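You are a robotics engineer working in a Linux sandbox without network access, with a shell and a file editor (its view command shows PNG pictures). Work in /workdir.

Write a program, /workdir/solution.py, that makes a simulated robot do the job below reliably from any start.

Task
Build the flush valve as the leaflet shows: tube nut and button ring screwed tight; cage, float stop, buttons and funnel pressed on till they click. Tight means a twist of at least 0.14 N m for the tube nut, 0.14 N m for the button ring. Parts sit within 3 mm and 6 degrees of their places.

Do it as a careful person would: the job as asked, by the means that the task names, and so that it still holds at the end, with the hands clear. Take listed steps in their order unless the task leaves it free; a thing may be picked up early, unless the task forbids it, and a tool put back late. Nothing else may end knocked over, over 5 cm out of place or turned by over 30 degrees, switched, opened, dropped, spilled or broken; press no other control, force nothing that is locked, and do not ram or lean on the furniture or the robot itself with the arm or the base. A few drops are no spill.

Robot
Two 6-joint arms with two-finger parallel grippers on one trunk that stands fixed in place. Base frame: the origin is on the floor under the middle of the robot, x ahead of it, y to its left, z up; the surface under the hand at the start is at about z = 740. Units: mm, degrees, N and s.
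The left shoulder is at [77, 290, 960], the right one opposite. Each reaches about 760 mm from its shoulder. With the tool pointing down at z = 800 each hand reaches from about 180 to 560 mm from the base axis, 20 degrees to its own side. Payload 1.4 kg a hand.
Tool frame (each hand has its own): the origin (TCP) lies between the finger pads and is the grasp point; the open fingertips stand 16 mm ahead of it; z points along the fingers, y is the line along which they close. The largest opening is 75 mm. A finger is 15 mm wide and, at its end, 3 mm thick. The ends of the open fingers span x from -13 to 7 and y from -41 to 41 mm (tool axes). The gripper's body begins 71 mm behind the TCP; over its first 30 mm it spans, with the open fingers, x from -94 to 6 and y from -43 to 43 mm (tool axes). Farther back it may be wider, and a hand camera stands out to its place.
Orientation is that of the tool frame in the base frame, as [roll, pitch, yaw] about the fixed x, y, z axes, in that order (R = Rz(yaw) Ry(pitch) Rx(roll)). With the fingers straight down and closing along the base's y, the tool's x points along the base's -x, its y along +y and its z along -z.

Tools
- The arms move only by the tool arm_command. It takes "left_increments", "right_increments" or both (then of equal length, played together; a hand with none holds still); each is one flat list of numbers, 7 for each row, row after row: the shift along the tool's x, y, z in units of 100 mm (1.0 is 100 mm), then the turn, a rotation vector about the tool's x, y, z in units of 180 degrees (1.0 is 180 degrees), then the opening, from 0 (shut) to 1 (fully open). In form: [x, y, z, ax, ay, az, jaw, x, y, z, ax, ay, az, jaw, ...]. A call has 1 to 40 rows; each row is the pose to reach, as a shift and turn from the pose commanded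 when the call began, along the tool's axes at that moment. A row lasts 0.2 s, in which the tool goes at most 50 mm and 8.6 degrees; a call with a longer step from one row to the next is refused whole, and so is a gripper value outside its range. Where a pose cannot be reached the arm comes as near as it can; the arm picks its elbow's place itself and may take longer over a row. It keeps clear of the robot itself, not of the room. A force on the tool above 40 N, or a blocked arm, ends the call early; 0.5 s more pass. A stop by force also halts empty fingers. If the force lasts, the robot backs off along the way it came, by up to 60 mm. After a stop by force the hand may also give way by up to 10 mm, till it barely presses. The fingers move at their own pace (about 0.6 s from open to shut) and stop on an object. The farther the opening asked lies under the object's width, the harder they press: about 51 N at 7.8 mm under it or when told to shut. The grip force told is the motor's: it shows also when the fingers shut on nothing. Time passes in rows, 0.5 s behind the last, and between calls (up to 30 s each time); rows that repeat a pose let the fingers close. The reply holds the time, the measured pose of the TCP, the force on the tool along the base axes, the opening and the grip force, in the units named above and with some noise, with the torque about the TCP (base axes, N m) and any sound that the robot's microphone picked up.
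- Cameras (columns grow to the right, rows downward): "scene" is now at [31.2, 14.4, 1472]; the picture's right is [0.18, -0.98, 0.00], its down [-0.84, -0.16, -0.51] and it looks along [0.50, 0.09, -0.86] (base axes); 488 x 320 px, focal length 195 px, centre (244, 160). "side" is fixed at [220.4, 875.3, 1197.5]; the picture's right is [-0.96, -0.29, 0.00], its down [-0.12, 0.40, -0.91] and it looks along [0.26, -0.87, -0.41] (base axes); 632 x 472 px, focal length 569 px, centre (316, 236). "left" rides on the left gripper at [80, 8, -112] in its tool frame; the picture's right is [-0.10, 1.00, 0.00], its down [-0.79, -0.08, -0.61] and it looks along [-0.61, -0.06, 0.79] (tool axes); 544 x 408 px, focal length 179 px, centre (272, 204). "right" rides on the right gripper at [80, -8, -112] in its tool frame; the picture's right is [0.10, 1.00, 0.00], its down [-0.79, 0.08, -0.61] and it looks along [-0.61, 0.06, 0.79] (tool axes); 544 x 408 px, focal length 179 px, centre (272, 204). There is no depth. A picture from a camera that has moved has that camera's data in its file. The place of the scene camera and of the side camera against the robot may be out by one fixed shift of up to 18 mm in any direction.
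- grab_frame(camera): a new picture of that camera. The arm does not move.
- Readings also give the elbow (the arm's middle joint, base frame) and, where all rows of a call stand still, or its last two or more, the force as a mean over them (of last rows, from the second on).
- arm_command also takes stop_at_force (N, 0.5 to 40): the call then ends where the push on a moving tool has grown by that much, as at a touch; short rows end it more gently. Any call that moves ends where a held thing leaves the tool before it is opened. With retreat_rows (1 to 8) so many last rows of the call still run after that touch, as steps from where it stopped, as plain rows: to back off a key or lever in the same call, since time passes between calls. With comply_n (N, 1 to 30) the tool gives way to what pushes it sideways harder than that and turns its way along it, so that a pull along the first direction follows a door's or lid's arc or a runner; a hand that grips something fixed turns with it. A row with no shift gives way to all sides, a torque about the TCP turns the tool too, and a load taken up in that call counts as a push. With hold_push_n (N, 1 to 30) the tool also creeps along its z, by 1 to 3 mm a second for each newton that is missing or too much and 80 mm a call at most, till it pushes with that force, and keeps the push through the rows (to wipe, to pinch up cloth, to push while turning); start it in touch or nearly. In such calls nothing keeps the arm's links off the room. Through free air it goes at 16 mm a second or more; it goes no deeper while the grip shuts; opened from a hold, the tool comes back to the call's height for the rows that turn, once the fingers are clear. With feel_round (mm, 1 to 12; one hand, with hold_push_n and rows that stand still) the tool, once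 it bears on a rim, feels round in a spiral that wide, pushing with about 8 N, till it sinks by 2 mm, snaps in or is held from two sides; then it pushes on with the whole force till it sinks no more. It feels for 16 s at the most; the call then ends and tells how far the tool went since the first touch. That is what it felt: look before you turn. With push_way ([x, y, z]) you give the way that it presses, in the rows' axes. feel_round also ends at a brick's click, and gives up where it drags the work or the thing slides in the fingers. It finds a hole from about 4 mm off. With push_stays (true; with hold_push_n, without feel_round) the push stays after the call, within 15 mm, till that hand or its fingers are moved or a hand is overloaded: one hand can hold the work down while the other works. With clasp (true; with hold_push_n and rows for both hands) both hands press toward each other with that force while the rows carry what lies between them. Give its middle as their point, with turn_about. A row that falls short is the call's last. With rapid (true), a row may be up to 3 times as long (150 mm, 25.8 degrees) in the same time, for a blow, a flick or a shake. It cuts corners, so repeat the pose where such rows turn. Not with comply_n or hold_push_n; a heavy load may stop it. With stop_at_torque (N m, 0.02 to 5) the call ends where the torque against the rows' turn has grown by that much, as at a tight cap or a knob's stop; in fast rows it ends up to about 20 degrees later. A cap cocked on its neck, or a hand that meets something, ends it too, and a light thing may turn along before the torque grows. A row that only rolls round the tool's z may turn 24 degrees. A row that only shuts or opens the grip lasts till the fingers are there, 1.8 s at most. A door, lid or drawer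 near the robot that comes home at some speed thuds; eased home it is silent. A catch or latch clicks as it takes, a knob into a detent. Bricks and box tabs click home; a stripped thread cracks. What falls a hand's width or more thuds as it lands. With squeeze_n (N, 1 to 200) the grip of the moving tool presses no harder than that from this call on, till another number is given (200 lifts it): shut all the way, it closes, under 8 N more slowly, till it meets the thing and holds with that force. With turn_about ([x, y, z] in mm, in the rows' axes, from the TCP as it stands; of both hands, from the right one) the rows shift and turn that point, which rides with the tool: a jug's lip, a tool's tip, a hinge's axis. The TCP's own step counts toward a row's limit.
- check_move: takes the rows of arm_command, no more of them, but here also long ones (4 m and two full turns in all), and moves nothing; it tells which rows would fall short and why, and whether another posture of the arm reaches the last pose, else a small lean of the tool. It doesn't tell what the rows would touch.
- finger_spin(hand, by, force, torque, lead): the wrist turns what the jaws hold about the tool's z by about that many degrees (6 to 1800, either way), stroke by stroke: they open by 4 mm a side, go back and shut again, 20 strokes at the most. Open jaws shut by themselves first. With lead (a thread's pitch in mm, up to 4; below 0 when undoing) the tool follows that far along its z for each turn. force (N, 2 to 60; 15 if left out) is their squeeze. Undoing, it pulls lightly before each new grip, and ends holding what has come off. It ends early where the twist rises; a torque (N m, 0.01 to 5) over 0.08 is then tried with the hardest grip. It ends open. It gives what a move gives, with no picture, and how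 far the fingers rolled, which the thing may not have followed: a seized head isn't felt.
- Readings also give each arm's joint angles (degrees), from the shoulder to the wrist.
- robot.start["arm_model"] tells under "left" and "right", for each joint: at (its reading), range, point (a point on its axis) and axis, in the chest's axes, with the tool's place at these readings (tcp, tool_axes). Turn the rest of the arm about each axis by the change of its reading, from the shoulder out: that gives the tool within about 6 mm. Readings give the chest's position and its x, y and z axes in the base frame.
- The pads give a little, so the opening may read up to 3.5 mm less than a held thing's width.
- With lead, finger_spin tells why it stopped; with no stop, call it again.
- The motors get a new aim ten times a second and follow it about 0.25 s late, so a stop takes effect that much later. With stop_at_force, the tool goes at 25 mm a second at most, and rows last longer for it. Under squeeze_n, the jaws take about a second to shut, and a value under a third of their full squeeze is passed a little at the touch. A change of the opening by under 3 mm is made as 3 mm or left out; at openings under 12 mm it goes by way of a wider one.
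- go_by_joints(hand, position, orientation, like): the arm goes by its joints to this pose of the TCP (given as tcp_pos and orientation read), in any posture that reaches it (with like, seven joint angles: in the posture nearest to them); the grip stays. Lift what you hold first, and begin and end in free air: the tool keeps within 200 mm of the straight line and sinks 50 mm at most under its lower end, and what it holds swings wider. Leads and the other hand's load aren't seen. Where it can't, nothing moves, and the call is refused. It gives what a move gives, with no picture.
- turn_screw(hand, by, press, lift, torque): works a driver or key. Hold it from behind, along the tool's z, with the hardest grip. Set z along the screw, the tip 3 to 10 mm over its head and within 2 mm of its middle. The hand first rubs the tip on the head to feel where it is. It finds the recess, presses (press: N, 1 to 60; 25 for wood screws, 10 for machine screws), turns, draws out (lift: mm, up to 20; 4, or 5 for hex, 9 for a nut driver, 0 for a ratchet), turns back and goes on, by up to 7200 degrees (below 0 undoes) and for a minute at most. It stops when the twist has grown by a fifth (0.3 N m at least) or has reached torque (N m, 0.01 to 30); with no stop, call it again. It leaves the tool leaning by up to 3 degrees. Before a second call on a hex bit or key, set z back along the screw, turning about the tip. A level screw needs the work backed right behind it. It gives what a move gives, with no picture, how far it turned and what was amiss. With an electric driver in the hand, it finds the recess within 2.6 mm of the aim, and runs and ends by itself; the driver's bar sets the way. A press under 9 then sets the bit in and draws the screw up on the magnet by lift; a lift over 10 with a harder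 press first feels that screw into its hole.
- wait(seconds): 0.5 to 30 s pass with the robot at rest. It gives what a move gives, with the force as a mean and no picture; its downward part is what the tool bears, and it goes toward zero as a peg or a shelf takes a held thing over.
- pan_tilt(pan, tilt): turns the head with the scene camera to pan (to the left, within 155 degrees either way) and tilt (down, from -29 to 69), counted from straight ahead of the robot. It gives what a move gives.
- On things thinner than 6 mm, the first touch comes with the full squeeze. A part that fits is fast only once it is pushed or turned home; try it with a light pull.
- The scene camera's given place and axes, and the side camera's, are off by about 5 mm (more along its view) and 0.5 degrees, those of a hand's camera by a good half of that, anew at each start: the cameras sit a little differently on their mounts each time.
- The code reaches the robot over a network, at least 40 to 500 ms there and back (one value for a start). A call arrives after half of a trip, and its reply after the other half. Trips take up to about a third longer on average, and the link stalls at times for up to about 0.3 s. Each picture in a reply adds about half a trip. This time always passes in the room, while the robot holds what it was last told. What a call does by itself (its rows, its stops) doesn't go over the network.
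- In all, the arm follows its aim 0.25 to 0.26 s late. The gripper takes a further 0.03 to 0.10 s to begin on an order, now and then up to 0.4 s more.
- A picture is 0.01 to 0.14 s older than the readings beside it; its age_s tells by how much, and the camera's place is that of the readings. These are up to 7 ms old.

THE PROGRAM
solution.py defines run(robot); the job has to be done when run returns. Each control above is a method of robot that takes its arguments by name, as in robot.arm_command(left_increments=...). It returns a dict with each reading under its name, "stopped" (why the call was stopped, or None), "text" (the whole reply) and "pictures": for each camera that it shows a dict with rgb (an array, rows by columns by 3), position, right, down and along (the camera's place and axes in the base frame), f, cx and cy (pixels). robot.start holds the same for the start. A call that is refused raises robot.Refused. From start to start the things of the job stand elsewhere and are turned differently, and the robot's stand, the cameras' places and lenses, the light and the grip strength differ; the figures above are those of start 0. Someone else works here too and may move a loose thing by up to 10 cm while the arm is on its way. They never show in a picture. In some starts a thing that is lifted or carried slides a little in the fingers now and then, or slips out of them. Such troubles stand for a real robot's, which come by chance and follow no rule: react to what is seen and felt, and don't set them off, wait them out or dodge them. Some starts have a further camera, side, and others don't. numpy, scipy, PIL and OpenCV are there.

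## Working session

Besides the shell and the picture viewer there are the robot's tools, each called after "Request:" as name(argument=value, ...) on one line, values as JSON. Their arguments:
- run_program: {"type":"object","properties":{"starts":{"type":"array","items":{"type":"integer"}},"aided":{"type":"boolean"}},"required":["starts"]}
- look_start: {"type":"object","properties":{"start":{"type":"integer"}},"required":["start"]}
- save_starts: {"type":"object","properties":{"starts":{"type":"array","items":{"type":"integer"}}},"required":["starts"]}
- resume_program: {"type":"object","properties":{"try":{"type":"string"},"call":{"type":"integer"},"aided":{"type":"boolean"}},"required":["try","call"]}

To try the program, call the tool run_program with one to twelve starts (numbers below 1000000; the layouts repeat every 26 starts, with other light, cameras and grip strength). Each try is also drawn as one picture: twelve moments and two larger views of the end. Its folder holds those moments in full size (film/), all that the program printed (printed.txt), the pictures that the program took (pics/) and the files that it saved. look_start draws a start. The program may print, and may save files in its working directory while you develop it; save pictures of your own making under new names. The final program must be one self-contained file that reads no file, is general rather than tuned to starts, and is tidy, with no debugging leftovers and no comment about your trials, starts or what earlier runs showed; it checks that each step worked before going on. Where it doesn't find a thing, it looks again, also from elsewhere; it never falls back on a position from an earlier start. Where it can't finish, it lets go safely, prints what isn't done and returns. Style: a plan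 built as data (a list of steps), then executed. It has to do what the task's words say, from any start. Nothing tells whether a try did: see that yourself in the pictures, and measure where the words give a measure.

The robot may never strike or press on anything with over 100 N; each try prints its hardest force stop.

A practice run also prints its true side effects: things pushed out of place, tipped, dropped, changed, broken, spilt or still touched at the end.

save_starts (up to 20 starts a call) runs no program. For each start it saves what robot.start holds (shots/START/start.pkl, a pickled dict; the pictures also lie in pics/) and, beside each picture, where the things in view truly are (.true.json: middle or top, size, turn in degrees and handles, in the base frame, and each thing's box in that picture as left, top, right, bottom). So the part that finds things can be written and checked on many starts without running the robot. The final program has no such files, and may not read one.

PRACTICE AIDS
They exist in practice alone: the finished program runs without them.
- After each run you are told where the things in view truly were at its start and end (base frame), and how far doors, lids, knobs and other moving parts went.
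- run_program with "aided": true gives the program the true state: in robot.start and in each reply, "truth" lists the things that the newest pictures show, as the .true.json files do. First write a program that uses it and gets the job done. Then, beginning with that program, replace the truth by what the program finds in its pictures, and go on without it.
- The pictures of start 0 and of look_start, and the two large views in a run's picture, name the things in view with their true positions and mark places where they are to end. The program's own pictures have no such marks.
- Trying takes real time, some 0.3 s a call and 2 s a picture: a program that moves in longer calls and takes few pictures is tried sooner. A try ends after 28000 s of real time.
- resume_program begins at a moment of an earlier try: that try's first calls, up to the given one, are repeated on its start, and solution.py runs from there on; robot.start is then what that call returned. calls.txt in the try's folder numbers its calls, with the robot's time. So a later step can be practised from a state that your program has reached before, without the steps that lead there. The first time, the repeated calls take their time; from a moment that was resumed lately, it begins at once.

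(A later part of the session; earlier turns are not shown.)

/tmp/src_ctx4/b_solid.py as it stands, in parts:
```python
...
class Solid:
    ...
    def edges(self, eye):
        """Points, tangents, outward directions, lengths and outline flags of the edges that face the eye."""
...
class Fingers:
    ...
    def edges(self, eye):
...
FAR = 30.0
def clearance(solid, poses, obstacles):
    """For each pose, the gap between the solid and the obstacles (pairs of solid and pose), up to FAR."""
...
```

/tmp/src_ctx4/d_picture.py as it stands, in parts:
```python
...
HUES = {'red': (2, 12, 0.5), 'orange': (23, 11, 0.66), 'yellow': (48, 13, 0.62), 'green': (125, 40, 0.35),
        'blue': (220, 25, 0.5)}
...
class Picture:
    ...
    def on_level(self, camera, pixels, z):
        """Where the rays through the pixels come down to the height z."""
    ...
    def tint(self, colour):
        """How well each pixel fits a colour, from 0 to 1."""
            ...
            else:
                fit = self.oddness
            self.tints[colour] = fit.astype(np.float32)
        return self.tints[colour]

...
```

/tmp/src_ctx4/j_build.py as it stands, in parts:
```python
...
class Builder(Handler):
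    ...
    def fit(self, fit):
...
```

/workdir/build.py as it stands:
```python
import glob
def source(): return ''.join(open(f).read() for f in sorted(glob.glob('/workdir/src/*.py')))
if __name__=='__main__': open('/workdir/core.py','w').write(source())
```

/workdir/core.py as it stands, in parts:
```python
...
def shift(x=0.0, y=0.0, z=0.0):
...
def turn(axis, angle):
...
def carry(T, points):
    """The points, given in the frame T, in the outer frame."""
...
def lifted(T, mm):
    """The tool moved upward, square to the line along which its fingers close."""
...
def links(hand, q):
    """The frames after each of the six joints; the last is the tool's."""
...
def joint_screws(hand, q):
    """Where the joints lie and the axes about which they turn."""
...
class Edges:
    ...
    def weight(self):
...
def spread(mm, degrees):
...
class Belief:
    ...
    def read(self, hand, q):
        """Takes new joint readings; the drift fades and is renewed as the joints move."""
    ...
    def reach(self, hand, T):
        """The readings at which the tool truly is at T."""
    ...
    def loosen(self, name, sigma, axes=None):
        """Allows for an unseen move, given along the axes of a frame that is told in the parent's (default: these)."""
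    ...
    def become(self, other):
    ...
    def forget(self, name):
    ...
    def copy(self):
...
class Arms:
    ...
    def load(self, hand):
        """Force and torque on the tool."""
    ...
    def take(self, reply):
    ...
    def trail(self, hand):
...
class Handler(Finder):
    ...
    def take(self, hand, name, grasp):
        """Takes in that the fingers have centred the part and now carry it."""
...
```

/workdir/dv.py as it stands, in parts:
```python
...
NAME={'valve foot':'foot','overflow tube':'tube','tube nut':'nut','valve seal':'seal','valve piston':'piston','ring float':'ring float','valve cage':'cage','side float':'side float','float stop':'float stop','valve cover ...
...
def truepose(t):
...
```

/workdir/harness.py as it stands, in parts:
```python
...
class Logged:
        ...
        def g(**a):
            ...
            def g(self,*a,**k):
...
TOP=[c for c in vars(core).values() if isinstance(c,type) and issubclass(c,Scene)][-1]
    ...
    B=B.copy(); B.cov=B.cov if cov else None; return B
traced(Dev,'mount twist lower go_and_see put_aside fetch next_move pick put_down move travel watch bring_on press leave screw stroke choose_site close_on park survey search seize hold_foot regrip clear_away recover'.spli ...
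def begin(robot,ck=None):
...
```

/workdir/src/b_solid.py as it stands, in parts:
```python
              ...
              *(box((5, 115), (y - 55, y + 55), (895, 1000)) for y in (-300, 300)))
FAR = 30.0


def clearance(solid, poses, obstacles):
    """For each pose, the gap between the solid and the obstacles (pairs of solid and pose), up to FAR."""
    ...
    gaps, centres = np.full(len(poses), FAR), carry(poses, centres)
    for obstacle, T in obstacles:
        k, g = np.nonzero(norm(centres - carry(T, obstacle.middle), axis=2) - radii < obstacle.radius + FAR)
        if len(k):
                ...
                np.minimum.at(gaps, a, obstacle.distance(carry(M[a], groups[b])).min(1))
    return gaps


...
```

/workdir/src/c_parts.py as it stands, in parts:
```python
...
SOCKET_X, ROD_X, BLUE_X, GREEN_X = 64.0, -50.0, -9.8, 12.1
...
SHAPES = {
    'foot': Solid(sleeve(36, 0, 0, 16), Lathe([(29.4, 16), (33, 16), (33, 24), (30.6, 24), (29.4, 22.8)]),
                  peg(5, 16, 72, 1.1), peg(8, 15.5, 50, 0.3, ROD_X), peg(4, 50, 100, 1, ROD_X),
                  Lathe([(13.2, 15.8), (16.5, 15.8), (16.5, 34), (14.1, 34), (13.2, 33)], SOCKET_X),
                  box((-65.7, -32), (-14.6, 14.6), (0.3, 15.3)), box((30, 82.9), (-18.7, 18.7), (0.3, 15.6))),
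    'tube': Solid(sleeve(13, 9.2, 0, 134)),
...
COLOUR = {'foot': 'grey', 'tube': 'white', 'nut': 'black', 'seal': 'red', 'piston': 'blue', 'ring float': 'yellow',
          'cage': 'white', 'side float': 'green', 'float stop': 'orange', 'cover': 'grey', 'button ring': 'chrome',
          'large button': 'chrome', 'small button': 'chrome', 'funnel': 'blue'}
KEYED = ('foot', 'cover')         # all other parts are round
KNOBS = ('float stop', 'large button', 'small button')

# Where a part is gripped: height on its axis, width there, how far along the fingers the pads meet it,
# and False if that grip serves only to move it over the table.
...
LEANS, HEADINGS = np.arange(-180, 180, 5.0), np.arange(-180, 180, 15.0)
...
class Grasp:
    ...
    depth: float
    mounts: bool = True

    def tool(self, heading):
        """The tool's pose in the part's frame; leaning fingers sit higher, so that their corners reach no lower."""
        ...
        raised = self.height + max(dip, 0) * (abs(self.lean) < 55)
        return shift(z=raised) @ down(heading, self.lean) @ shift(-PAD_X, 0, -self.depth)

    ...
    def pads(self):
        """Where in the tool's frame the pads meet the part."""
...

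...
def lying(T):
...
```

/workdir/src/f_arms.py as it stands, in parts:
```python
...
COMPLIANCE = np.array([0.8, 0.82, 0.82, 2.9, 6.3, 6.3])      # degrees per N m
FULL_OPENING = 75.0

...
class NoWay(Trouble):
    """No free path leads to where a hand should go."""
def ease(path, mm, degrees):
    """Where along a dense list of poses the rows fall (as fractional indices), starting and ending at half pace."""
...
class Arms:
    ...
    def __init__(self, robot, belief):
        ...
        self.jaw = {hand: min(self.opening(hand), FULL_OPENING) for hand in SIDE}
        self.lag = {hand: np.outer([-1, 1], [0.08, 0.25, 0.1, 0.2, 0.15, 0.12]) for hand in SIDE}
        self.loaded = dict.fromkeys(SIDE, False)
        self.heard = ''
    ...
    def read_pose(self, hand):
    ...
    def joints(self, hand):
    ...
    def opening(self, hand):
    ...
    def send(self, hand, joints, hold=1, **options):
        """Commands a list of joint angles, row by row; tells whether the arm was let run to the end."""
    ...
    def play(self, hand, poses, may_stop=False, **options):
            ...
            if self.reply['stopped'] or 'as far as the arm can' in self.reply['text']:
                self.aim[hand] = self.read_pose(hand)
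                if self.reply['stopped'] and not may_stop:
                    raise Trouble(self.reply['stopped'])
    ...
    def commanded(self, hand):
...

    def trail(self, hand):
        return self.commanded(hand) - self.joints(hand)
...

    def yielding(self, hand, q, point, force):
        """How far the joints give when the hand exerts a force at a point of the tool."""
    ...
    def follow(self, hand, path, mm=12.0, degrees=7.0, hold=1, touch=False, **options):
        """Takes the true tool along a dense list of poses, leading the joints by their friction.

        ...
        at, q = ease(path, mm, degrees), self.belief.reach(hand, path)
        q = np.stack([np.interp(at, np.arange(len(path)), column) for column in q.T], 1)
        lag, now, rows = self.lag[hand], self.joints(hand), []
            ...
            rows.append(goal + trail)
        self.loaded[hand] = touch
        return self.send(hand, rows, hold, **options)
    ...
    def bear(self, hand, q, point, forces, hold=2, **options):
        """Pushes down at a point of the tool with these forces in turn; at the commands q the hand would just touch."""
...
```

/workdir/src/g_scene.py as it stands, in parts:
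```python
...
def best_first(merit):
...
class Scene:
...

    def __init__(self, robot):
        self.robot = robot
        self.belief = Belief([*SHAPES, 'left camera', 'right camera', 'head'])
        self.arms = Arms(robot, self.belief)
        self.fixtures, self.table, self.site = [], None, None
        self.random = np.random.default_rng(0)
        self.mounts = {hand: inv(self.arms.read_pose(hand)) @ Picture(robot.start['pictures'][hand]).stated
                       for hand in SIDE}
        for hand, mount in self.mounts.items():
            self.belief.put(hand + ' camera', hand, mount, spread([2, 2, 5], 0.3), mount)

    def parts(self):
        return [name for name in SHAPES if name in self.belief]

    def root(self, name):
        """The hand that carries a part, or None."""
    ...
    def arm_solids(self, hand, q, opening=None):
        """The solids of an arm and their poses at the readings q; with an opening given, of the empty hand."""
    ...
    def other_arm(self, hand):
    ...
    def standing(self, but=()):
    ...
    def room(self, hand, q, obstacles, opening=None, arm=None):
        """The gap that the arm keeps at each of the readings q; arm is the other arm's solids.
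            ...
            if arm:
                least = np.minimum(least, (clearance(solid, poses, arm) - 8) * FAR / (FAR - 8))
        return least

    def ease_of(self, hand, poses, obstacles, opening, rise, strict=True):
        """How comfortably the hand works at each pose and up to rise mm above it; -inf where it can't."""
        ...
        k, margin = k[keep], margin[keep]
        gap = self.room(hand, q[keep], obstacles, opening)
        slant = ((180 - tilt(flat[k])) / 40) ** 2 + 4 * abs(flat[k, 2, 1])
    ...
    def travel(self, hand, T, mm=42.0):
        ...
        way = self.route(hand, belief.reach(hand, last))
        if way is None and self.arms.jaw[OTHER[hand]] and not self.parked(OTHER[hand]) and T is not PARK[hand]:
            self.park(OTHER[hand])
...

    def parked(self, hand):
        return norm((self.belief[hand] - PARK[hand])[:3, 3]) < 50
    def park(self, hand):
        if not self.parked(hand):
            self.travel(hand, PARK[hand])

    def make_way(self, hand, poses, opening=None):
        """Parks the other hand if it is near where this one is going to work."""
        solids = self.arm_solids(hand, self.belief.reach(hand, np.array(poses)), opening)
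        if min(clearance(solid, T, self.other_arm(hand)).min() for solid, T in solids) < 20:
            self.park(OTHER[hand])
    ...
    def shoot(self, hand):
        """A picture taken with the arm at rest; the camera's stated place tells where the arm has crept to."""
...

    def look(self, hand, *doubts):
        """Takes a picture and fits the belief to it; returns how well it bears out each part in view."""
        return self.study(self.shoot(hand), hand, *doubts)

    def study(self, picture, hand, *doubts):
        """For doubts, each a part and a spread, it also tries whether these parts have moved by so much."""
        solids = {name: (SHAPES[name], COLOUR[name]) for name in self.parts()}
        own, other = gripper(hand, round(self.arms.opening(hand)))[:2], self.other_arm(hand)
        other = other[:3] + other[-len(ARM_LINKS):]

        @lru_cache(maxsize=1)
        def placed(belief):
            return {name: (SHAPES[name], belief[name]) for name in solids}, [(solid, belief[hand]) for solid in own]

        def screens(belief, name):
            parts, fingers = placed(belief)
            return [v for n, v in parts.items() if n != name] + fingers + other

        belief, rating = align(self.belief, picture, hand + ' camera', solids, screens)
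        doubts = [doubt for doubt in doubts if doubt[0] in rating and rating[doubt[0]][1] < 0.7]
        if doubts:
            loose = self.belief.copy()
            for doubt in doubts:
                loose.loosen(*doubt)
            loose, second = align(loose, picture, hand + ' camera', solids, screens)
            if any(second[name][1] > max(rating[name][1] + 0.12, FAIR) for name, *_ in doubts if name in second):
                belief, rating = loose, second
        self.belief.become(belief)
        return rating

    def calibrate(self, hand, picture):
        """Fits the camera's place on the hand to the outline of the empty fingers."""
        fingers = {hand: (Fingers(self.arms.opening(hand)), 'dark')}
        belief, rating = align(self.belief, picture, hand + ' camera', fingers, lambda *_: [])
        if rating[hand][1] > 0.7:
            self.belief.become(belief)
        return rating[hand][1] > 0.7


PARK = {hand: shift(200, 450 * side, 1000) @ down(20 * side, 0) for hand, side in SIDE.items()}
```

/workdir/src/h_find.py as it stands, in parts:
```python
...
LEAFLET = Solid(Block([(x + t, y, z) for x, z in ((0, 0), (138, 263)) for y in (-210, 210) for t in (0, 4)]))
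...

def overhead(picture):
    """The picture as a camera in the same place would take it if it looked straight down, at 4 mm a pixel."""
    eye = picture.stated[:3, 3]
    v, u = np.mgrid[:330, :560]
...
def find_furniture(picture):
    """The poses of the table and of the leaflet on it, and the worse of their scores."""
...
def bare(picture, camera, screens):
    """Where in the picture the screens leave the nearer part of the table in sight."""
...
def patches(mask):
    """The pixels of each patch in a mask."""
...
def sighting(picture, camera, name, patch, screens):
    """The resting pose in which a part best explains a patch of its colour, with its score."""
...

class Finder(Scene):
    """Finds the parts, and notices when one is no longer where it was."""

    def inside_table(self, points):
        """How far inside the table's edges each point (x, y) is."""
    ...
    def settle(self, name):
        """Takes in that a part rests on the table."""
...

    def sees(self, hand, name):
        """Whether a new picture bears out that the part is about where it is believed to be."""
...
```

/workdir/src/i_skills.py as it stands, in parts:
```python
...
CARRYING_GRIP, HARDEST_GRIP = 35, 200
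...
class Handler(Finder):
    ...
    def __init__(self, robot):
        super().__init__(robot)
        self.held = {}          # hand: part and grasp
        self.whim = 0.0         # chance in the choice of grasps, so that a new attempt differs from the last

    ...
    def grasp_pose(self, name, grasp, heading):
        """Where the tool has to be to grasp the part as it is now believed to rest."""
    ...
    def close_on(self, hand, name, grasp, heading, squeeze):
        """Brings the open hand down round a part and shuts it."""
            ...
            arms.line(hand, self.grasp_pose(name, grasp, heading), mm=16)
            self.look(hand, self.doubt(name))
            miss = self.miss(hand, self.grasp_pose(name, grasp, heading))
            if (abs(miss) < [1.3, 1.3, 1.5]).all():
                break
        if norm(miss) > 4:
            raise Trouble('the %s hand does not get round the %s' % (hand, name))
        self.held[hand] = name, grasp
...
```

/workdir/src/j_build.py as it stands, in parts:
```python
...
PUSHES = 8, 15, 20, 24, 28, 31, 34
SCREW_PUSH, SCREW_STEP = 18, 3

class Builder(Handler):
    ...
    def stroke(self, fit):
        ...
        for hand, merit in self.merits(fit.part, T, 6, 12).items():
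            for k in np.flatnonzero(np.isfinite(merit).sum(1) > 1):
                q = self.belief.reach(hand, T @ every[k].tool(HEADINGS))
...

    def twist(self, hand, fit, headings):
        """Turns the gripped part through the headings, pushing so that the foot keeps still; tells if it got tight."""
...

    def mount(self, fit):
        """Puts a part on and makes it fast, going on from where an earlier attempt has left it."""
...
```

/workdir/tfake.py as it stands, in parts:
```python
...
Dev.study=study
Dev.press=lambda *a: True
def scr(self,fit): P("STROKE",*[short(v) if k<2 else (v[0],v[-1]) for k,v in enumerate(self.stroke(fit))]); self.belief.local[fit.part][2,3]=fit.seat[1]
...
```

```bash
cd /workdir && cat > t18.py <<'EOF'
from harness import *
for st in (7,25,3):
    D=pickle.load(open('runs/020_start%d/trail.pkl'%st,'rb'))
    for h in SIDE:
        R=[d for d in D if d[0]==h]; tr=np.array([d[2]-d[3] for d in R]); tau=[]
        for d in R:
            p,a,T=joint_screws(h,d[3]); tau.append(-(np.cross(a,T[:3,3]-p)@d[4][:3]/1000+a@d[4][3:]))
        tau=np.array(tau); c=[np.polyfit(tau[:,j],tr[:,j],1) for j in range(6)]
        res=np.array([tr[:,j]-np.polyval(c[j],tau[:,j]) for j in range(6)]).T
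        print(st,h,'sd trail',tr.std(0),'deg/Nm',np.array(c)[:,0],'bias',np.array(c)[:,1],'res',res.std(0))
        if h=='right' and st==7:
            for d,t,u in list(zip(R,tr,tau))[:23]: print('   ',d[1].ljust(5),d[3].round(),t,u)
EOF
python3 t18.py; grep -c 'out of reach' runs/020_*/log.txt
```

```text
7 left sd trail [0.24 0.4  0.56 0.36 0.31 0.36] deg/Nm [ 0.48 -0.2   0.25 -0.12 -1.46  3.45] bias [ 0.12  0.17 -0.07 -0.01  0.15  0.19] res [0.22 0.39 0.51 0.35 0.26 0.29]
7 right sd trail [0.22 0.54 1.13 0.69 0.34 0.29] deg/Nm [ 0.13 -0.5   0.43 -0.36  0.24  0.75] bias [-0.05  0.03 -0.38  0.3  -0.06 -0.09] res [0.22 0.44 1.02 0.63 0.34 0.27]
    start [-24.   5.  99.  76.  91. -24.] [0. 0. 0. 0. 0. 0.] [ 0.02 -0.14 -0.34 -0.18  0.04 -0.04]
    park  [-42.  -5. 105.  80.  90. -22.] [-0.23 -0.33  0.12  0.19 -0.22 -0.03] [ 0.19 -0.24 -0.93 -0.39 -0.11  0.07]
    sweep [22. 38. 63. 61. 92.  9.] [ 0.23  0.55 -0.58  0.4   0.38  0.12] [ 0.21  0.54  1.39  1.21 -0.05  0.04]
    wait  [22. 38. 63. 62. 92.  9.] [ 0.26  0.43 -0.46  0.31  0.41  0.15] [ 0.07  0.22  0.24  0.1   0.   -0.  ]
    step  [22. 38. 62. 62. 92.  9.] [ 0.12  0.37 -0.79  0.7   0.34 -0.08] [ 0.08 -0.24 -0.53 -0.44 -0.   -0.01]
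    step  [22. 38. 63. 62. 92.  8.] [ 0.33 -0.   -0.12  0.1   0.41  0.01] [-0.26  0.84  1.7   1.33  0.1  -0.11]
    step  [22. 38. 64. 61. 92.  9.] [ 0.22 -0.31 -0.33  0.11  0.42  0.08] [-0.04  0.44  0.83  0.65  0.04 -0.01]
    step  [23. 37. 65. 61. 92.  9.] [ 0.17  0.29 -1.03  0.31  0.39  0.03] [-0.26 -0.09  0.5   0.59  0.12  0.  ]
    step  [23. 37. 64. 61. 92.  9.] [ 0.27  0.09 -0.53  0.14  0.53  0.23] [ 0.18  0.37  0.72  0.57 -0.02 -0.01]
    sweep [ 42.   6. 114.  47.  90.   1.] [-0.55 -0.76  0.94 -0.51 -0.44 -0.97] [ 0.59  0.52  2.02  1.31 -0.3   0.  ]
    wait  [ 42.   6. 114.  47.  90.   1.] [-0.52 -0.67  0.82 -0.48 -0.38 -0.75] [ 0.07  0.06  0.51  0.39 -0.07 -0.  ]
    step  [ 41.   4. 114.  48.  90.  -0.] [-0.36 -0.51  0.2   0.09 -0.38 -0.3 ] [-0.16 -0.18 -0.16  0.03  0.07 -0.05]
    step  [ 41.   4. 113.  48.  90.  -0.] [-0.4  -0.27  0.05  0.2  -0.49 -0.34] [-0.02  0.   -0.1  -0.07 -0.01 -0.04]
    step  [ 41.   4. 112.  49.  90.  -0.] [-0.29  0.02  0.13  0.24 -0.46 -0.23] [ 0.04 -0.24 -0.65 -0.39 -0.02 -0.02]
    step  [ 41.   4. 112.  49.  90.  -0.] [-0.05  0.21  0.24 -0.08 -0.37  0.1 ] [ 0.03  0.1   0.21  0.08 -0.03 -0.03]
    step  [ 41.   5. 112.  49.  90.  -0.] [-0.04  0.2  -0.2   0.27 -0.37  0.11] [ 0.03 -0.06 -0.47 -0.36 -0.06  0.02]
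    sweep [  7. -20. 135.  36.  79. -19.] [-0.17 -0.55  0.14 -0.27 -0.44 -0.21] [-0.04 -0.02  0.27  0.21  0.02 -0.02]
    wait  [  7. -20. 135.  36.  79. -19.] [-0.19 -0.55  0.12 -0.23 -0.45 -0.23] [-0.16  0.08  0.51  0.34  0.11  0.02]
    step  [  7. -20. 135.  35.  79. -19.] [-0.1  -0.28  0.28 -0.23 -0.47 -0.24] [-0.17  0.09  0.15  0.05  0.08 -0.02]
    step  [  6. -20. 135.  35.  79. -19.] [-0.   -0.12  0.48 -0.51 -0.39 -0.17] [-0.15  0.04 -0.02 -0.12  0.08 -0.06]
    step  [  6. -20. 136.  34.  79. -19.] [-0.22 -0.12  0.68 -0.65 -0.55 -0.44] [ 0.01 -0.    0.04 -0.01 -0.04 -0.02]
    step  [  6. -19. 136.  34.  79. -19.] [-0.18 -0.24  0.34 -0.42 -0.5  -0.37] [-0.04 -0.03 -0.14 -0.14  0.03 -0.05]
    step  [  6. -19. 136.  34.  79. -20.] [-0.16 -0.47  0.51 -0.24 -0.55 -0.38] [-0.14  0.25  0.33  0.02  0.1  -0.05]
25 left sd trail [0.19 0.41 0.44 0.4  0.27 0.3 ] deg/Nm [ 0.45 -0.54  0.28 -0.19 -0.32  1.31] bias [-0.   -0.06  0.2  -0.19 -0.03 -0.05] res [0.16 0.38 0.4  0.39 0.26 0.29]
25 right sd trail [0.18 0.38 0.48 0.4  0.28 0.24] deg/Nm [ 0.23 -0.2   0.16 -0.08  0.09  0.2 ] bias [ 0.08 -0.08  0.04  0.02  0.05  0.05] res [0.18 0.36 0.46 0.39 0.28 0.24]
3 left sd trail [0.16 0.5  0.68 0.47 0.17 0.19] deg/Nm [ 0.18 -0.33  0.44 -0.3   0.69  1.26] bias [-0.08  0.07 -0.2   0.15 -0.14  0.02] res [0.15 0.49 0.62 0.45 0.16 0.18]
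3 right sd trail [0.2  0.38 0.33 0.34 0.3  0.23] deg/Nm [ 0.36 -0.4   0.25 -0.04 -0.3   0.95] bias [ 0.02  0.05 -0.11  0.08  0.09  0.01] res [0.19 0.36 0.29 0.34 0.3  0.22]
runs/020_start25/log.txt:0
runs/020_start3/log.txt:0
runs/020_start7/log.txt:0
```

```bash
cd /workdir && cat > t18.py <<'EOF'
from harness import *
for st in (7,25,3):
    D=pickle.load(open('runs/020_start%d/trail.pkl'%st,'rb'))
    for h in SIDE:
        R=[d for d in D if d[0]==h]; print(st,h)
        E=np.array([(links(h,d[3])[-1]-links(h,d[2])[-1])[:3,3] for d in R])
        print('   step err sd',np.array([E[i]-E[i-1] for i,d in enumerate(R) if d[1]=='step']).std(0))
        if st==25: continue
        for i,d in enumerate(R):
            if d[1]=='wait': print('   ',links(h,d[3])[-1][:3,3].round(),'q3 %3.0f'%d[3][2],'mean err',E[i:i+6].mean(0),'sd',E[i:i+6].std(0),'trail',np.mean([r[2]-r[3] for r in R[i:i+6]],0))
EOF
python3 t18.py
```

```text
7 left
   step err sd [1.12 0.86 1.44]
    [377. 114. 910.] q3  92 mean err [0.44 0.78 1.23] sd [0.83 1.01 0.78] trail [ 0.25  0.13  0.09 -0.13  0.37  0.47]
    [437. 100. 901.] q3  91 mean err [-0.98 -0.02  1.84] sd [0.85 0.49 0.51] trail [-0.12  0.47 -0.31  0.06 -0.18 -0.12]
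    [396. 239. 900.] q3  89 mean err [ 0.15 -0.45 -0.75] sd [0.59 0.52 1.41] trail [ 0.05 -0.15  0.04  0.04  0.29  0.19]
    [342. 371. 922.] q3 122 mean err [-0.15  0.39  0.5 ] sd [0.73 0.47 0.62] trail [-0.12  0.03  0.16 -0.17 -0.38 -0.18]
    [589. 265. 921.] q3  69 mean err [-0.29  1.07  2.33] sd [0.63 0.81 1.04] trail [ 0.21  0.25  0.06 -0.21  0.41  0.34]
    [285. 253. 933.] q3 133 mean err [-0.61  0.72 -0.43] sd [0.93 1.24 1.39] trail [ 0.33  0.03 -0.09 -0.07  0.4   0.56]
    [576.  32. 920.] q3  50 mean err [0.42 2.63 2.7 ] sd [0.71 1.47 1.35] trail [ 0.28  0.74 -0.87  0.46  0.23  0.49]
7 right
   step err sd [1.17 0.75 1.74]
    [ 491. -124.  940.] q3  63 mean err [-0.64 -1.02 -1.43] sd [0.97 0.49 1.67] trail [ 0.23  0.14 -0.55  0.28  0.41  0.07]
    [286. -98. 910.] q3 114 mean err [0.57 1.09 0.12] sd [0.56 1.11 1.19] trail [-0.28 -0.17  0.21  0.04 -0.41 -0.24]
    [ 315. -251.  930.] q3 135 mean err [ 0.29 -0.52  0.36] sd [0.61 0.24 1.35] trail [-0.14 -0.3   0.4  -0.38 -0.49 -0.3 ]
    [ 554. -357.  904.] q3  43 mean err [-1.17  0.8  -3.25] sd [1.2  0.3  2.28] trail [-0.14  1.16 -2.96  1.84 -0.25 -0.47]
    [ 524. -233.  912.] q3  75 mean err [ 1.08 -0.17  0.02] sd [1.26 0.8  0.59] trail [-0.01 -0.1   0.15  0.09 -0.1   0.1 ]
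    [ 301. -207.  930.] q3 105 mean err [-0.02  0.07 -0.88] sd [0.49 0.68 0.72] trail [ 0.22 -0.01 -0.16  0.2   0.4   0.14]
    [ 454. -287.  913.] q3 113 mean err [-0.73  1.02 -1.14] sd [1.   0.62 2.19] trail [-0.14  0.01 -0.25  0.17  0.04 -0.02]
25 left
   step err sd [1.01 1.04 2.15]
25 right
   step err sd [1.16 0.6  1.85]
3 left
   step err sd [1.31 1.03 2.06]
    [404. 205. 920.] q3 111 mean err [-1.48 -1.29  0.24] sd [1.04 0.77 2.01] trail [-0.3   0.2  -0.16 -0.1  -0.11 -0.13]
    [433.  59. 930.] q3  97 mean err [-0.71  0.76 -0.08] sd [1.06 0.82 1.95] trail [-0.02  0.05 -0.01 -0.24 -0.1   0.15]
    [343.  86. 935.] q3  76 mean err [ 0.76 -0.35 -0.98] sd [1.03 1.15 1.15] trail [-0.06 -0.23  0.11  0.1  -0.22 -0.09]
    [343. 198. 904.] q3 114 mean err [-0.79 -0.41 -2.28] sd [0.54 0.61 1.35] trail [-0.11 -0.2  -0.31  0.31  0.08  0.18]
    [570. 223. 931.] q3  57 mean err [-2.06 -1.51  0.46] sd [1.09 0.94 1.23] trail [-0.2   0.78 -1.29  0.66  0.03  0.01]
    [310.  69. 920.] q3 109 mean err [ 0.48  1.15 -0.13] sd [0.9  0.65 1.32] trail [ 0.04 -0.02  0.   -0.11 -0.32  0.01]
    [415. 340. 907.] q3  89 mean err [ 0.09  0.87 -2.25] sd [0.84 0.34 1.51] trail [-0.    0.08 -0.61  0.73 -0.3   0.01]
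3 right
   step err sd [1.37 0.86 2.02]
    [ 522. -274.  925.] q3  92 mean err [-1.2   0.45  0.61] sd [1.47 0.81 2.5 ] trail [-0.06  0.45 -0.58  0.33 -0.02 -0.13]
    [ 393. -289.  902.] q3 125 mean err [-0.46  0.12  1.16] sd [0.52 0.96 1.41] trail [ 0.03  0.19  0.11 -0.34  0.09 -0.09]
    [ 421. -226.  913.] q3  74 mean err [ 0.54 -0.69  0.13] sd [1.08 0.79 3.01] trail [-0.04 -0.11  0.25 -0.13 -0.33  0.11]
    [ 463. -276.  918.] q3  72 mean err [-0.01  2.11  0.01] sd [1.25 0.45 1.71] trail [-0.09  0.11 -0.15  0.18  0.48 -0.09]
    [ 440. -369.  933.] q3  86 mean err [-0.29 -0.29 -1.07] sd [1.17 1.14 1.97] trail [ 0.04  0.03 -0.29  0.26 -0.02  0.04]
    [ 339. -396.  899.] q3 136 mean err [ 0.18  0.34 -0.99] sd [1.77 0.63 0.69] trail [-0.11 -0.19 -0.05  0.14 -0.1  -0.16]
    [ 353. -260.  903.] q3 103 mean err [-0.26 -0.22 -0.43] sd [1.09 0.35 1.14] trail [ 0.25  0.01 -0.09  0.04  0.45  0.23]
```

```bash
cd /workdir
python3 - <<'EOF'
def sub(p,a,b,c=1):
    p='/workdir/src/'+p; s=open(p).read(); assert s.count(a)>=1,(p,a); open(p,'w').write(s.replace(a,b) if c==0 else s.replace(a,b,c))
def cut(p,a,b,new):
    p='/workdir/src/'+p; s=open(p).read(); i=s.index(a); j=s.index(b,i) if b else len(s); open(p,'w').write(s[:i]+new+s[j:])
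open('/workdir/ed.py','w').write('''def sub(p,a,b,c=1):
    p='/workdir/src/'+p; s=open(p).read(); assert s.count(a)>=1,(p,a); open(p,'w').write(s.replace(a,b) if c==0 else s.replace(a,b,c))
def cut(p,a,b,new):
    p='/workdir/src/'+p; s=open(p).read(); i=s.index(a); j=s.index(b,i) if b else len(s); open(p,'w').write(s[:i]+new+s[j:])
''')
sub('f_arms.py',"FULL_OPENING = 75.0","FRICTION = np.array([0.12, 0.25, 0.15, 0.2, 0.25, 0.18])      # degrees by which a joint trails its command\nFULL_OPENING = 75.0")
cut('f_arms.py',"        self.lag = ","        self.loaded","""        self.sense = {hand: np.zeros(6) for hand in SIDE}      # the way that each joint has last turned
        self.bias = {hand: np.zeros(6) for hand in SIDE}       # command less reading, apart from friction and load
""")
sub('f_arms.py',"""                self.aim[hand] = self.read_pose(hand)
""","""                self.aim[hand], self.bias[hand], self.loaded[hand] = self.read_pose(hand), np.zeros(6), False
                self.sense[hand] = np.zeros(6)
""")
cut('f_arms.py',"    def trail(self","    def yielding",'''    def lead(self, hand, q):
        """The commands that take the joints through the readings q against their friction."""
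        sense, now, rows = self.sense[hand], self.joints(hand), []
        if not self.loaded[hand]:
            self.bias[hand] = (self.commanded(hand) - now - FRICTION * sense).clip(-5, 5)
        for goal in q:
            sense, now = sense + (np.sign(goal - now) - sense) * (1 - np.exp(-abs(goal - now) / 0.2)), goal
            rows.append(goal + self.bias[hand] + FRICTION * sense)
        self.sense[hand] = sense
        return np.array(rows)

    def sweep(self, hand, stations, mm):
        """Moves by the joints through free air."""
        self.sense[hand] = np.tanh(stations[-1] - ([self.joints(hand)] + stations)[-2])
        stations = [self.commanded(hand), *stations[:-1], stations[-1] + FRICTION * self.sense[hand]]
        rows = [a + (b - a) * at / 40 for a, b in zip(stations, stations[1:])
                for at in ease(links(hand, np.linspace(a, b, 41))[-1], mm, 7.5)]
        self.loaded[hand] = False
        if not self.send(hand, rows):
            raise NoWay('the %s hand falls short on its way' % hand)

''')
cut('f_arms.py',"        q = np.stack([np.interp","        self.loaded[hand] = touch","""        rows = self.lead(hand, np.stack([np.interp(at, np.arange(len(path)), column) for column in q.T], 1))
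""")
sub('f_arms.py',"Takes the true tool along a dense list of poses, leading the joints by their friction.","Takes the true tool along a dense list of poses.")
cut('b_solid.py',"def clearance","    for obstacle",'''def clearance(solid, poses, obstacles, margin=0):
    """For each pose, the gap between the solid and the obstacles (pairs of solid and pose) less a margin, up to FAR."""
    groups, centres, radii = solid.clusters
    gaps, centres = np.full(len(poses), FAR + margin), carry(poses, centres)
''')
sub('b_solid.py',"obstacle.radius + FAR)","obstacle.radius + FAR + margin)")
sub('b_solid.py',"    return gaps\n","    return gaps - margin\n")
sub('b_solid.py',"FAR = 30.0","FAR, ARM_MARGIN = 30.0, 18.0")
sub('g_scene.py',"(clearance(solid, poses, arm) - 8) * FAR / (FAR - 8))","clearance(solid, poses, arm, ARM_MARGIN))")
sub('g_scene.py',"def ease_of(self, hand, poses, obstacles, opening, rise, strict=True):","def ease_of(self, hand, poses, obstacles, opening, rise, strict=True, arm=None):")
sub('g_scene.py',"gap = self.room(hand, q[keep], obstacles, opening)","gap = self.room(hand, q[keep], obstacles, opening, self.other_arm(hand) if self.busy(OTHER[hand]) else arm)")
sub('g_scene.py',"self.arms.jaw[OTHER[hand]] and not self.parked(OTHER[hand]) and T","not self.busy(OTHER[hand]) and not self.parked(OTHER[hand]) and T")
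sub('g_scene.py',"    def parked(self","    def busy(self, hand):\n        return hand in self.held\n\n    def parked(self")
sub('g_scene.py',"        if not self.parked(hand):\n","        if not self.parked(hand) and not self.busy(hand):\n")
sub('g_scene.py',"clearance(solid, T, self.other_arm(hand)).min() for solid, T in solids) < 20","clearance(solid, T, self.other_arm(hand), ARM_MARGIN).min() for solid, T in solids) < 18")
sub('g_scene.py',"        self.random =","        self.held = {}          # hand: the part that it grips, and the grasp\n        self.random =")
sub('i_skills.py',"        self.held = {}          # hand: part and grasp\n","")
sub('c_parts.py',"    mounts: bool = True\n","    mounts: bool = True\n    x: float = 0.0\n")
sub('c_parts.py',"return shift(z=raised) @","return shift(self.x, 0, raised) @")
sub('i_skills.py',"""            self.look(hand, self.doubt(name))
            miss = self.miss(hand, self.grasp_pose(name, grasp, heading))
            if (abs(miss) < [1.3, 1.3, 1.5]).all():
                break
        if norm(miss) > 4:
""","""            seen = self.sees(hand, name)
            miss = self.miss(hand, self.grasp_pose(name, grasp, heading))
            if not seen or norm(miss) > 15 or (abs(miss) < [1.3, 1.3, 1.5]).all():
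                break
        if not seen or norm(miss) > 4:
""")
cut('j_build.py',"    def twist(self","    def mount(self",'''    def hold_foot(self, hand, poses):
        """Grips the foot by its rod, clear of the other hand at these poses."""
        arm = [solid for q in self.belief.reach(OTHER[hand], poses) for solid in self.arm_solids(OTHER[hand], q, 60)]
        holds = [Grasp(lean, 42, 16, 4, x=ROD_X) for lean in range(-60, 61, 5)]
        merit = self.ease_of(hand, self.belief['foot'] @ np.array([g.tool(HEADINGS) for g in holds]), self.standing(),
                             holds[0].opening(6), 70, arm=arm)
        for k, heading in zip(*np.unravel_index(best_first(merit)[:1], merit.shape)):
            self.seize(hand, 'foot', holds[k], HEADINGS[heading], HARDEST_GRIP)

    def twist(self, hand, fit, headings):
        """Turns the gripped part through the headings, pushing so that the foot keeps still; tells if it got tight."""
        arms, grasp, push = self.arms, self.held[hand][1], 6 if self.busy(OTHER[hand]) else 20
        point = grasp.pads[:3, 3]
        q = arms.lead(hand, self.belief.reach(hand, self.grasp_pose(fit.part, grasp, headings)))
        arms.bear(hand, q[0], point, np.linspace(0, push, 5)[1:], hold=0)
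        arms.bear(hand, q[:3], point, push)
        for k in range(3, len(q), 3):
            arms.bear(hand, q[k:k + 3], point, push)
            if arms.load(hand)[5] > LIMIT[0] or 'crack' in arms.heard:
                arms.bear(hand, q[k - 2], point, np.linspace(push, 0, 5)[1:])
                return True
        arms.bear(hand, q[-1], point, np.linspace(push, 0, 5)[1:])
        return False

    def screw(self, fit):
        """Turns the part stroke by stroke till it is tight."""
        arms, belief, planned, turned = self.arms, self.belief, None, 0
        while turned < 1450 and fit.part not in self.fast:
            if planned is None or (abs(log(inv(planned) @ belief['foot'])) > spread(8, 10)).any():
                hand, grasp, headings = self.stroke(fit)
                poses = self.grasp_pose(fit.part, grasp, headings[::5])
                if fit.part == 'nut' and not self.busy(OTHER[hand]):
                    self.hold_foot(OTHER[hand], np.r_[poses, lifted(poses[:1], 60)])
                self.make_way(hand, poses, grasp.opening(6))
                self.seize(hand, fit.part, grasp, headings[0], HARDEST_GRIP)
                planned = belief['foot']
            else:
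                arms.jaw[hand] = grasp.opening(6)
                arms.follow(hand, lifted(self.grasp_pose(fit.part, grasp, headings[::-1]), 12), mm=20)
                self.sees(hand, fit.part)
                self.close_on(hand, fit.part, grasp, headings[0], HARDEST_GRIP)
            if self.twist(hand, fit, headings):
                self.fast.add(fit.part)
            self.let_go(hand, 12)
            turned += headings[0] - headings[-1]
            sunk = min(PITCH * (headings[0] - headings[-1]) / 360, self.height(fit))
            belief.local[fit.part] = shift(z=-sunk) @ belief.local[fit.part]
            belief.loosen('foot', spread([2, 2, 0.02], [0.05, 0.05, 3]))
            belief.loosen(fit.part, spread([0.1, 0.1, 0.3], 0.3))
            self.sees(hand, fit.part)
        if self.busy(OTHER[hand]):
            self.let_go(OTHER[hand])
            self.sees(OTHER[hand], 'foot')

''')
sub('j_build.py',"SCREW_PUSH, SCREW_STEP = 18, 3","SCREW_STEP, PITCH, LIMIT = 3, 2.0, [0.4]")
sub('j_build.py',"""            for k in np.flatnonzero(np.isfinite(merit).sum(1) > 1):""","""            for k in np.flatnonzero((np.isfinite(merit).sum(1) > 1) & (not self.busy(hand))):""")
cut('h_find.py',"    def sees(self",None,'''    def family(self, name):
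        """A part and those that are put together with it."""
        return [other for other in self.parts() if self.doubt(other)[0] == self.doubt(name)[0]]

    def likeness(self, rating, name):
        """How well a picture bears out a part and its family."""
        seen = [rating[other] for other in self.family(name) if other in rating]
        return np.average([share for _, share in seen], weights=[edges.weight.sum() for edges, _ in seen]) if seen else 0

    def sees(self, hand, name):
        """Whether a new picture shows the part about where it is believed to be; the belief follows it that far."""
        picture, belief = self.shoot(hand), self.belief
        base, doubt = self.doubt(name)
        best = self.likeness(self.study(picture, hand, (base, doubt)), name), belief.copy()
        if best[0] > FAIR:
            return True
        before, turned = belief.copy(), base in KEYED or lying(belief[base])
        for yaw in (0, -15, 15, -30, 30) if turned else (0,):
            belief.become(before.copy())
            middle = shift(*carry(belief[base], SHAPES[base].middle))
            belief.local[base] = middle @ turn('z', yaw) @ inv(middle) @ belief[base]
            belief.loosen(base, spread([30, 30, 0.1], [0.1, 0.1, 8]))
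            best = max(best, (self.likeness(self.study(picture, hand), name), belief.copy()), key=lambda pair: pair[0])
        belief.become(best[1] if best[0] > 0.55 else before)
        return best[0] > 0.55
''')
EOF
sed -i "s/'mount twist/'mount twist sees/" harness.py; sed -i 's/^Dev.press=/Dev.sees=lambda *a: True\nDev.press=/' tfake.py; cp exp_all.py solution.py; python3 -c "import dv"; python3 tfake.py 24 x | tail -3; grep -E 'hold_foot|seize|stroke|Error' /tmp/fk/x_start24/log.txt | cut -c1-110 | head -20
```

```text
  21.0 > seize left seal G(h10 l0) -135.00 2.50
  41.8 > seize right button ring G(h9.5 l0) 30.00 35
  58.0 > seize left foot G(h50 l5) -30.00 35
  80.6 > seize right tube G(h108 l25) 15.00 35
 112.0 > seize right nut G(h9.5 l-30) -45.00 35
 147.0 > stroke nut
 147.0 < stroke (right,G(h9.5 l-25),[ 30.  27.  24.  21.  18.  15.  12.   9.   6.   3.   0.  -3.  -6.  -9. -12
 147.0 > hold_foot left [[[  -0.78   -0.5    -0.37  329.81]
 147.0 > seize left foot G(h42 l-30) 165.00 200
 159.0 > seize right nut G(h9.5 l-25) 30.00 200
 623.6 > seize right seal G(h10 l-15) -30.00 2.50
 655.8 > seize left piston G(h50 l0) -45.00 35
 693.0 > seize left ring float G(h19 l35) -90.00 35
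 727.6 > seize left cage G(h82 l-50) -180.00 35
 750.8 > seize right cage G(h82 l10) 60.00 35
 780.4 > seize left side float G(h17 l-15) -90.00 35
 817.4 > seize left float stop G(h9 l10) -75.00 35
 849.4 > seize right cover G(h18.5 l10) 120.00 35
 883.8 > seize right button ring G(h9.5 l5) -15.00 35
 906.6 > stroke button ring
```

```bash
cd /workdir && python3 - <<'EOF'
from ed import *
sub('d_picture.py',"                fit = self.oddness\n","                fit = self.oddness * (1 - cv2.dilate(np.max([self.tint(hue) for hue in HUES], axis=0), np.ones((3, 3))))\n")
sub('h_find.py','''    def inside_table(''','''    def __init__(self, robot):
        super().__init__(robot)
        self.trust = dict.fromkeys(SHAPES, 0.0)     # how much speaks for each part's being where it is believed to be
        self.clues = []                             # sightings of the parts in doubt: name, pose and weight
        self.viewpoint = np.zeros(3)

    def unsure(self):
        return [name for name in SHAPES if self.trust[name] < SURE]

    def lose(self, name):
        self.belief.forget(name)
        self.trust[name] = 0.0

    def inside_table(''')
sub('h_find.py','''    def family(''','''    def look(self, hand, *doubts):
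        """Loose parts that new viewpoints should show and don't come into doubt."""
        rating, eye = super().look(hand, *doubts), self.belief[hand + ' camera'][:3, 3]
        if norm(eye - self.viewpoint) > 60:
            self.viewpoint = eye
            for name, (edges, share) in rating.items():
                if self.family(name) == [name] and not self.root(name) and edges.seen > 0.8 and edges.size > 15:
                    self.trust[name] = min(self.trust[name] + share - FAIR, SURE + 0.9)
        return rating

    def discover(self, picture, hand):
        """Searches a picture for the parts in doubt, and puts each where all sightings together speak most for it."""
        belief, unsure = self.belief, self.unsure()
        self.study(picture, hand)
        camera = belief[hand + ' camera']
        screens = (self.arm_solids(hand, self.arms.joints(hand))[:2] + self.other_arm(hand) + [(LEAFLET, self.leaflet)]
                   + [(SHAPES[name], belief[name]) for name in self.parts() if name not in unsure])
        free = bare(picture, camera, screens)
        for name in unsure:
            for patch in patches((picture.tint(COLOUR[name]) > 0.5) & free):
                if self.inside_table(picture.on_level(camera, patch.mean(0), TABLE + 10)[:2]) > -25:
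                    score, T = sighting(picture, camera, name, patch, screens)
                    if score > 0.4:
                        self.clues.append((name, T, (score - 0.35) * min(300 / norm((T - camera)[:3, 3]), 1.6)))
        self.clues = [clue for clue in self.clues if clue[0] in unsure]
        rated = [(sum(w for other, S, w in self.clues if other == name and alike(name, S, T)), weight, name, T)
                 for name, T, weight in self.clues]
        placed = {name: belief[name] for name in self.parts() if name not in unsure}
        for total, _, name, T in sorted(rated, key=lambda row: (-round(row[0], 3), -row[1])):
            if name not in placed and not any(overlap(name, T, *other) for other in placed.items()):
                placed[name], self.trust[name] = T, total
        for name in unsure:
            if name in belief and not (name in placed and alike(name, belief[name], placed[name])):
                belief.forget(name)
            if name in placed and name not in belief:
                belief.put(name, None, placed[name], spread([12, 12, 1], [1, 1, 8]))
                self.settle(name)
            self.trust[name] *= name in placed
        rating = self.study(picture, hand)
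        for name in unsure:
            if name not in rating or rating[name][1] < 0.5:
                self.trust[name] = min(self.trust[name], SURE - 0.01)
        return rating

    def family(''')
sub('h_find.py','''class Finder''','''def alike(name, A, B):
    """Whether two poses of a part may be two sightings of the same."""
    axis, middle = 0 if name in KEYED else 2, SHAPES[name].middle
    agree = A[:3, axis] @ B[:3, axis]
    return norm(carry(A, middle) - carry(B, middle)) < 45 and (abs(agree) if name in REVERSIBLE else agree) > 0.8


def overlap(name, T, other, S):
    return clearance(SHAPES[name], T[None], [(SHAPES[other], S)])[0] < 0 or (
        norm(carry(T, SHAPES[name].middle)[:2] - carry(S, SHAPES[other].middle)[:2]) < 25)


class Finder''')
sub('h_find.py','''

def overhead''','''SURE = 1.5


def overhead''')
sub('c_parts.py',"KNOBS = ('float stop', 'large button', 'small button')\n","KNOBS = ('float stop', 'large button', 'small button')\nREVERSIBLE = ('tube', 'ring float', 'side float', 'button ring', *KNOBS)      # in outline, both ends look the same\n")
sub('g_scene.py',"self.fixtures, self.table, self.site = [], None, None","self.fixtures, self.table, self.leaflet, self.site = [], None, None, None")
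EOF
cat > t19.py <<'EOF'
from harness import *
import harness
st=int(sys.argv[1]); V=len(sys.argv)>2; sh=pickle.load(open(glob.glob('runs/00[89]_start%d/shots.pkl'%st)[0],'rb'))
tr={NAME[n]:t for n,t in tab.truth(st).items() if n in NAME}
class R: start=pickle.load(open('shots/%d/start.pkl'%st,'rb'))
S=TOP(R); B=S.belief
for h in SIDE: S.calibrate(h,Picture(R.start['pictures'][h]))
head=Picture([x for x in sh if x['cam']=='scene'][0]); S.table,S.leaflet,sc=find_furniture(head)
def err(n):
    T=B[n]; TT=truepose(tr[n]); k=0 if n in KEYED else 2; a=TT[:3,k]@T[:3,k]
    return norm(carry(T,SHAPES[n].middle)[:2]-tr[n]['centre'][:2]),deg(np.arccos(np.clip(abs(a) if n in REVERSIBLE else a,-1,1)))
t0=time.process_time(); k=0
for x in sh:
    if x['cam']=='scene' or x.get('tag')!='survey': continue
    h=x['cam']; S.arms.take({**x['read'],'text':''}); pic=Picture(x); S.calibrate(h,pic); k+=1
    rating=S.discover(pic,h)
    if V: print(h[0],' '.join('%s%s:%.1f%s'%(n[:2],n[-2:],S.trust[n],('' if err(n)[0]<40 and err(n)[1]<30 else '!%d/%d'%err(n))+('(%d)'%(100*rating[n][1]) if n in rating else '')) for n in SHAPES if n in B))
print(st,k,'pics cpu %.0f'%(time.process_time()-t0),'missing',[n for n in SHAPES if n not in B],'unsure',[(n,round(float(S.trust[n]),1)) for n in S.unsure()],'wrong',[(n,*map(int,err(n))) for n in S.parts() if err(n)[0]>25 or err(n)[1]>20],'mean err %.1f'%np.mean([err(n)[0] for n in S.parts()]))
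EOF
python3 -c "import dv"; python3 t19.py 28 v; printf '%s\n' 0 3 8 10 5 6 12 13 14 17 19 23 24 | xargs -P2 -I{} python3 t19.py {}
```

```text
l tube:0.1!281/89(49) pion:0.4(59) cage:0.6(77) siat:0.7(91) flop:0.8(92) bung:0.4!971/89(39) smon:0.1!633/81(41)
l tube:0.1!282/89(50) nuut:0.3(73) pion:0.8(53) riat:0.4(76) cage:0.6 siat:1.3(96) flop:0.8 bung:0.4!969/89 smon:0.1!630/81
l tube:0.1!283/89 nuut:0.3(62) seal:0.6(91) pion:1.3(69) riat:0.4 cage:0.6(72) siat:2.1(95) flop:1.5(84) bung:0.4!970/89(0) laon:0.4!199/89(68) smon:0.3(46)
l tube:0.4(82) nuut:0.6(71) seal:1.2(93) pion:2.0(84) riat:1.0(89) cage:0.6 siat:2.1 flop:1.5 coer:0.2!540/62(34) bung:0.4!972/89 laon:0.4!199/89(32) smon:0.6(62) fuel:0.3!35/80(48)
l foot:0.4(70) tube:1.0(88) nuut:1.0(76) seal:1.2 pion:2.0(69) riat:1.6(93) cage:0.6 siat:2.1 flop:1.5 coer:0.2!541/64(35) bung:0.4!974/89 laon:0.7(70) smon:0.6 fuel:0.4(78)
l foot:0.4(41) tube:1.0 nuut:1.0(82) seal:2.0(86) pion:2.0(72) riat:1.6 cage:0.6 siat:2.1(97) flop:1.5(83) coer:0.3(67) bung:0.4!974/89 laon:0.7(100) smon:0.9(57) fuel:0.4
r foot:0.4 tube:1.0(91) nuut:1.0(63) seal:2.0 pion:2.0 riat:1.6(85) cage:0.6 siat:2.1 flop:1.5 coer:0.7(43) bung:0.8(84) laon:0.7(86) smon:0.9 fuel:0.7(83)
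r foot:0.4(46) tube:1.4(73) nuut:1.0(67) seal:2.0 pion:2.0 riat:1.6(92) cage:0.6 siat:2.1 flop:1.5 coer:0.7(39) bung:1.3(84) laon:0.7(83) smon:0.9 fuel:1.1(87)
r foot:0.4(43) tube:1.4 nuut:1.0 seal:2.0(80) pion:2.0(63) riat:1.6 cage:0.6 siat:2.1(94) flop:1.5(89) coer:1.2(61) bung:1.6(86) laon:0.7 smon:1.3(45) fuel:1.1(76)
r foot:0.4(46) tube:2.0(92) nuut:1.0(65) seal:2.0(86) pion:2.0(60) riat:1.6(91) cage:0.6(66) siat:2.1(85) flop:1.5(85) coer:1.2 bung:1.6(82) laon:1.3(78) smon:1.6(51) fuel:1.7(82)
r foot:0.5(67) tube:2.0(90) nuut:1.0(63) seal:2.0(96) pion:2.0(68) riat:1.6(90) cage:0.6 siat:2.1(90) flop:1.5(93) coer:1.2 bung:1.6(84) laon:1.9(77) smon:1.6 fuel:1.7(86)
r foot:0.5(64) tube:2.0(97) nuut:1.0(61) seal:2.0(91) pion:2.0 riat:1.6 cage:0.6(61) siat:2.1(83) flop:1.5(77) coer:1.6(67) bung:1.6(80) laon:1.9(78) smon:1.6(39) fuel:1.7(81)
28 12 pics cpu 53 missing [] unsure [('foot', 0.5), ('nut', 1.0), ('cage', 0.6)] wrong [('cover', 26, 1), ('button ring', 26, 0)] mean err 20.4
0 12 pics cpu 48 missing [] unsure [('small button', 1.3), ('funnel', 1.1)] wrong [] mean err 6.2
3 12 pics cpu 59 missing [] unsure [('small button', 1.0)] wrong [('float stop', 17, 89)] mean err 13.1
8 12 pics cpu 54 missing [] unsure [('foot', 1.3), ('large button', 1.5), ('small button', 1.1)] wrong [('foot', 36, 0), ('tube', 38, 0), ('nut', 37, 0), ('seal', 34, 0), ('piston', 33, 0), ('ring float', 34, 0), ('cage', 32, 1), ('side float', 32, 0), ('float stop', 35, 0), ('cover', 38, 0), ('button ring', 41, 0), ('large button', 38, 0), ('small button', 40, 12), ('funnel', 39, 0)] mean err 36.5
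10 12 pics cpu 51 missing ['cover'] unsure [('foot', 1.2), ('tube', 0.5), ('seal', 1.5), ('cover', 0.0)] wrong [('foot', 28, 0), ('tube', 38, 0), ('nut', 33, 0), ('seal', 19, 179), ('piston', 34, 0), ('ring float', 32, 0), ('cage', 28, 0), ('button ring', 43, 0), ('large button', 38, 0), ('small button', 34, 6), ('funnel', 40, 0)] mean err 32.3
5 12 pics cpu 41 missing [] unsure [('tube', 0.6), ('small button', 1.5)] wrong [('tube', 66, 89), ('small button', 20, 43)] mean err 21.1
6 12 pics cpu 51 missing [] unsure [('cage', 1.2), ('cover', 1.5)] wrong [('foot', 28, 0), ('tube', 31, 0), ('nut', 30, 0), ('seal', 27, 0), ('piston', 29, 0), ('ring float', 29, 0), ('cage', 29, 0), ('side float', 28, 0), ('float stop', 28, 0), ('cover', 32, 0), ('button ring', 30, 0), ('large button', 28, 0), ('small button', 29, 1), ('funnel', 30, 0)] mean err 29.5
12 12 pics cpu 60 missing [] unsure [('piston', 0.9), ('cage', 0.9)] wrong [('foot', 34, 0), ('tube', 34, 0), ('nut', 32, 0), ('seal', 32, 0), ('piston', 33, 0), ('ring float', 35, 0), ('cage', 31, 0), ('side float', 31, 0), ('float stop', 34, 0), ('cover', 34, 0), ('button ring', 34, 0), ('large button', 35, 0), ('small button', 33, 3), ('funnel', 33, 0)] mean err 33.6
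13 12 pics cpu 56 missing [] unsure [('tube', 1.1), ('small button', 1.5)] wrong [('nut', 26, 0), ('cover', 27, 2), ('funnel', 25, 0)] mean err 20.4
14 12 pics cpu 56 missing [] unsure [('side float', 1.1), ('large button', 1.3), ('small button', 1.5), ('funnel', 0.5)] wrong [] mean err 20.5
17 12 pics cpu 70 missing [] unsure [('tube', 0.9), ('large button', 0.3)] wrong [('foot', 44, 2), ('tube', 52, 0), ('nut', 38, 0), ('seal', 40, 0), ('piston', 45, 0), ('ring float', 38, 0), ('cage', 48, 2), ('side float', 39, 0), ('float stop', 41, 0), ('cover', 54, 1), ('button ring', 45, 0), ('large button', 619, 89), ('small button', 45, 11), ('funnel', 47, 0)] mean err 85.8
19 12 pics cpu 58 missing [] unsure [('button ring', 1.1), ('large button', 0.5), ('small button', 1.5)] wrong [('foot', 29, 2), ('tube', 31, 0), ('nut', 32, 0), ('float stop', 26, 0), ('cover', 38, 1), ('button ring', 32, 0), ('large button', 28, 0), ('funnel', 29, 0)] mean err 26.7
23 12 pics cpu 56 missing [] unsure [('foot', 0.2), ('large button', 0.6)] wrong [] mean err 17.9
24 12 pics cpu 49 missing [] unsure [('piston', 1.2)] wrong [('foot', 32, 1), ('tube', 35, 0), ('nut', 28, 0), ('seal', 31, 0), ('ring float', 32, 0), ('cage', 29, 1), ('side float', 30, 0), ('float stop', 29, 0), ('cover', 38, 0), ('button ring', 32, 0), ('large button', 30, 0), ('small button', 35, 0), ('funnel', 35, 0)] mean err 31.9
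```

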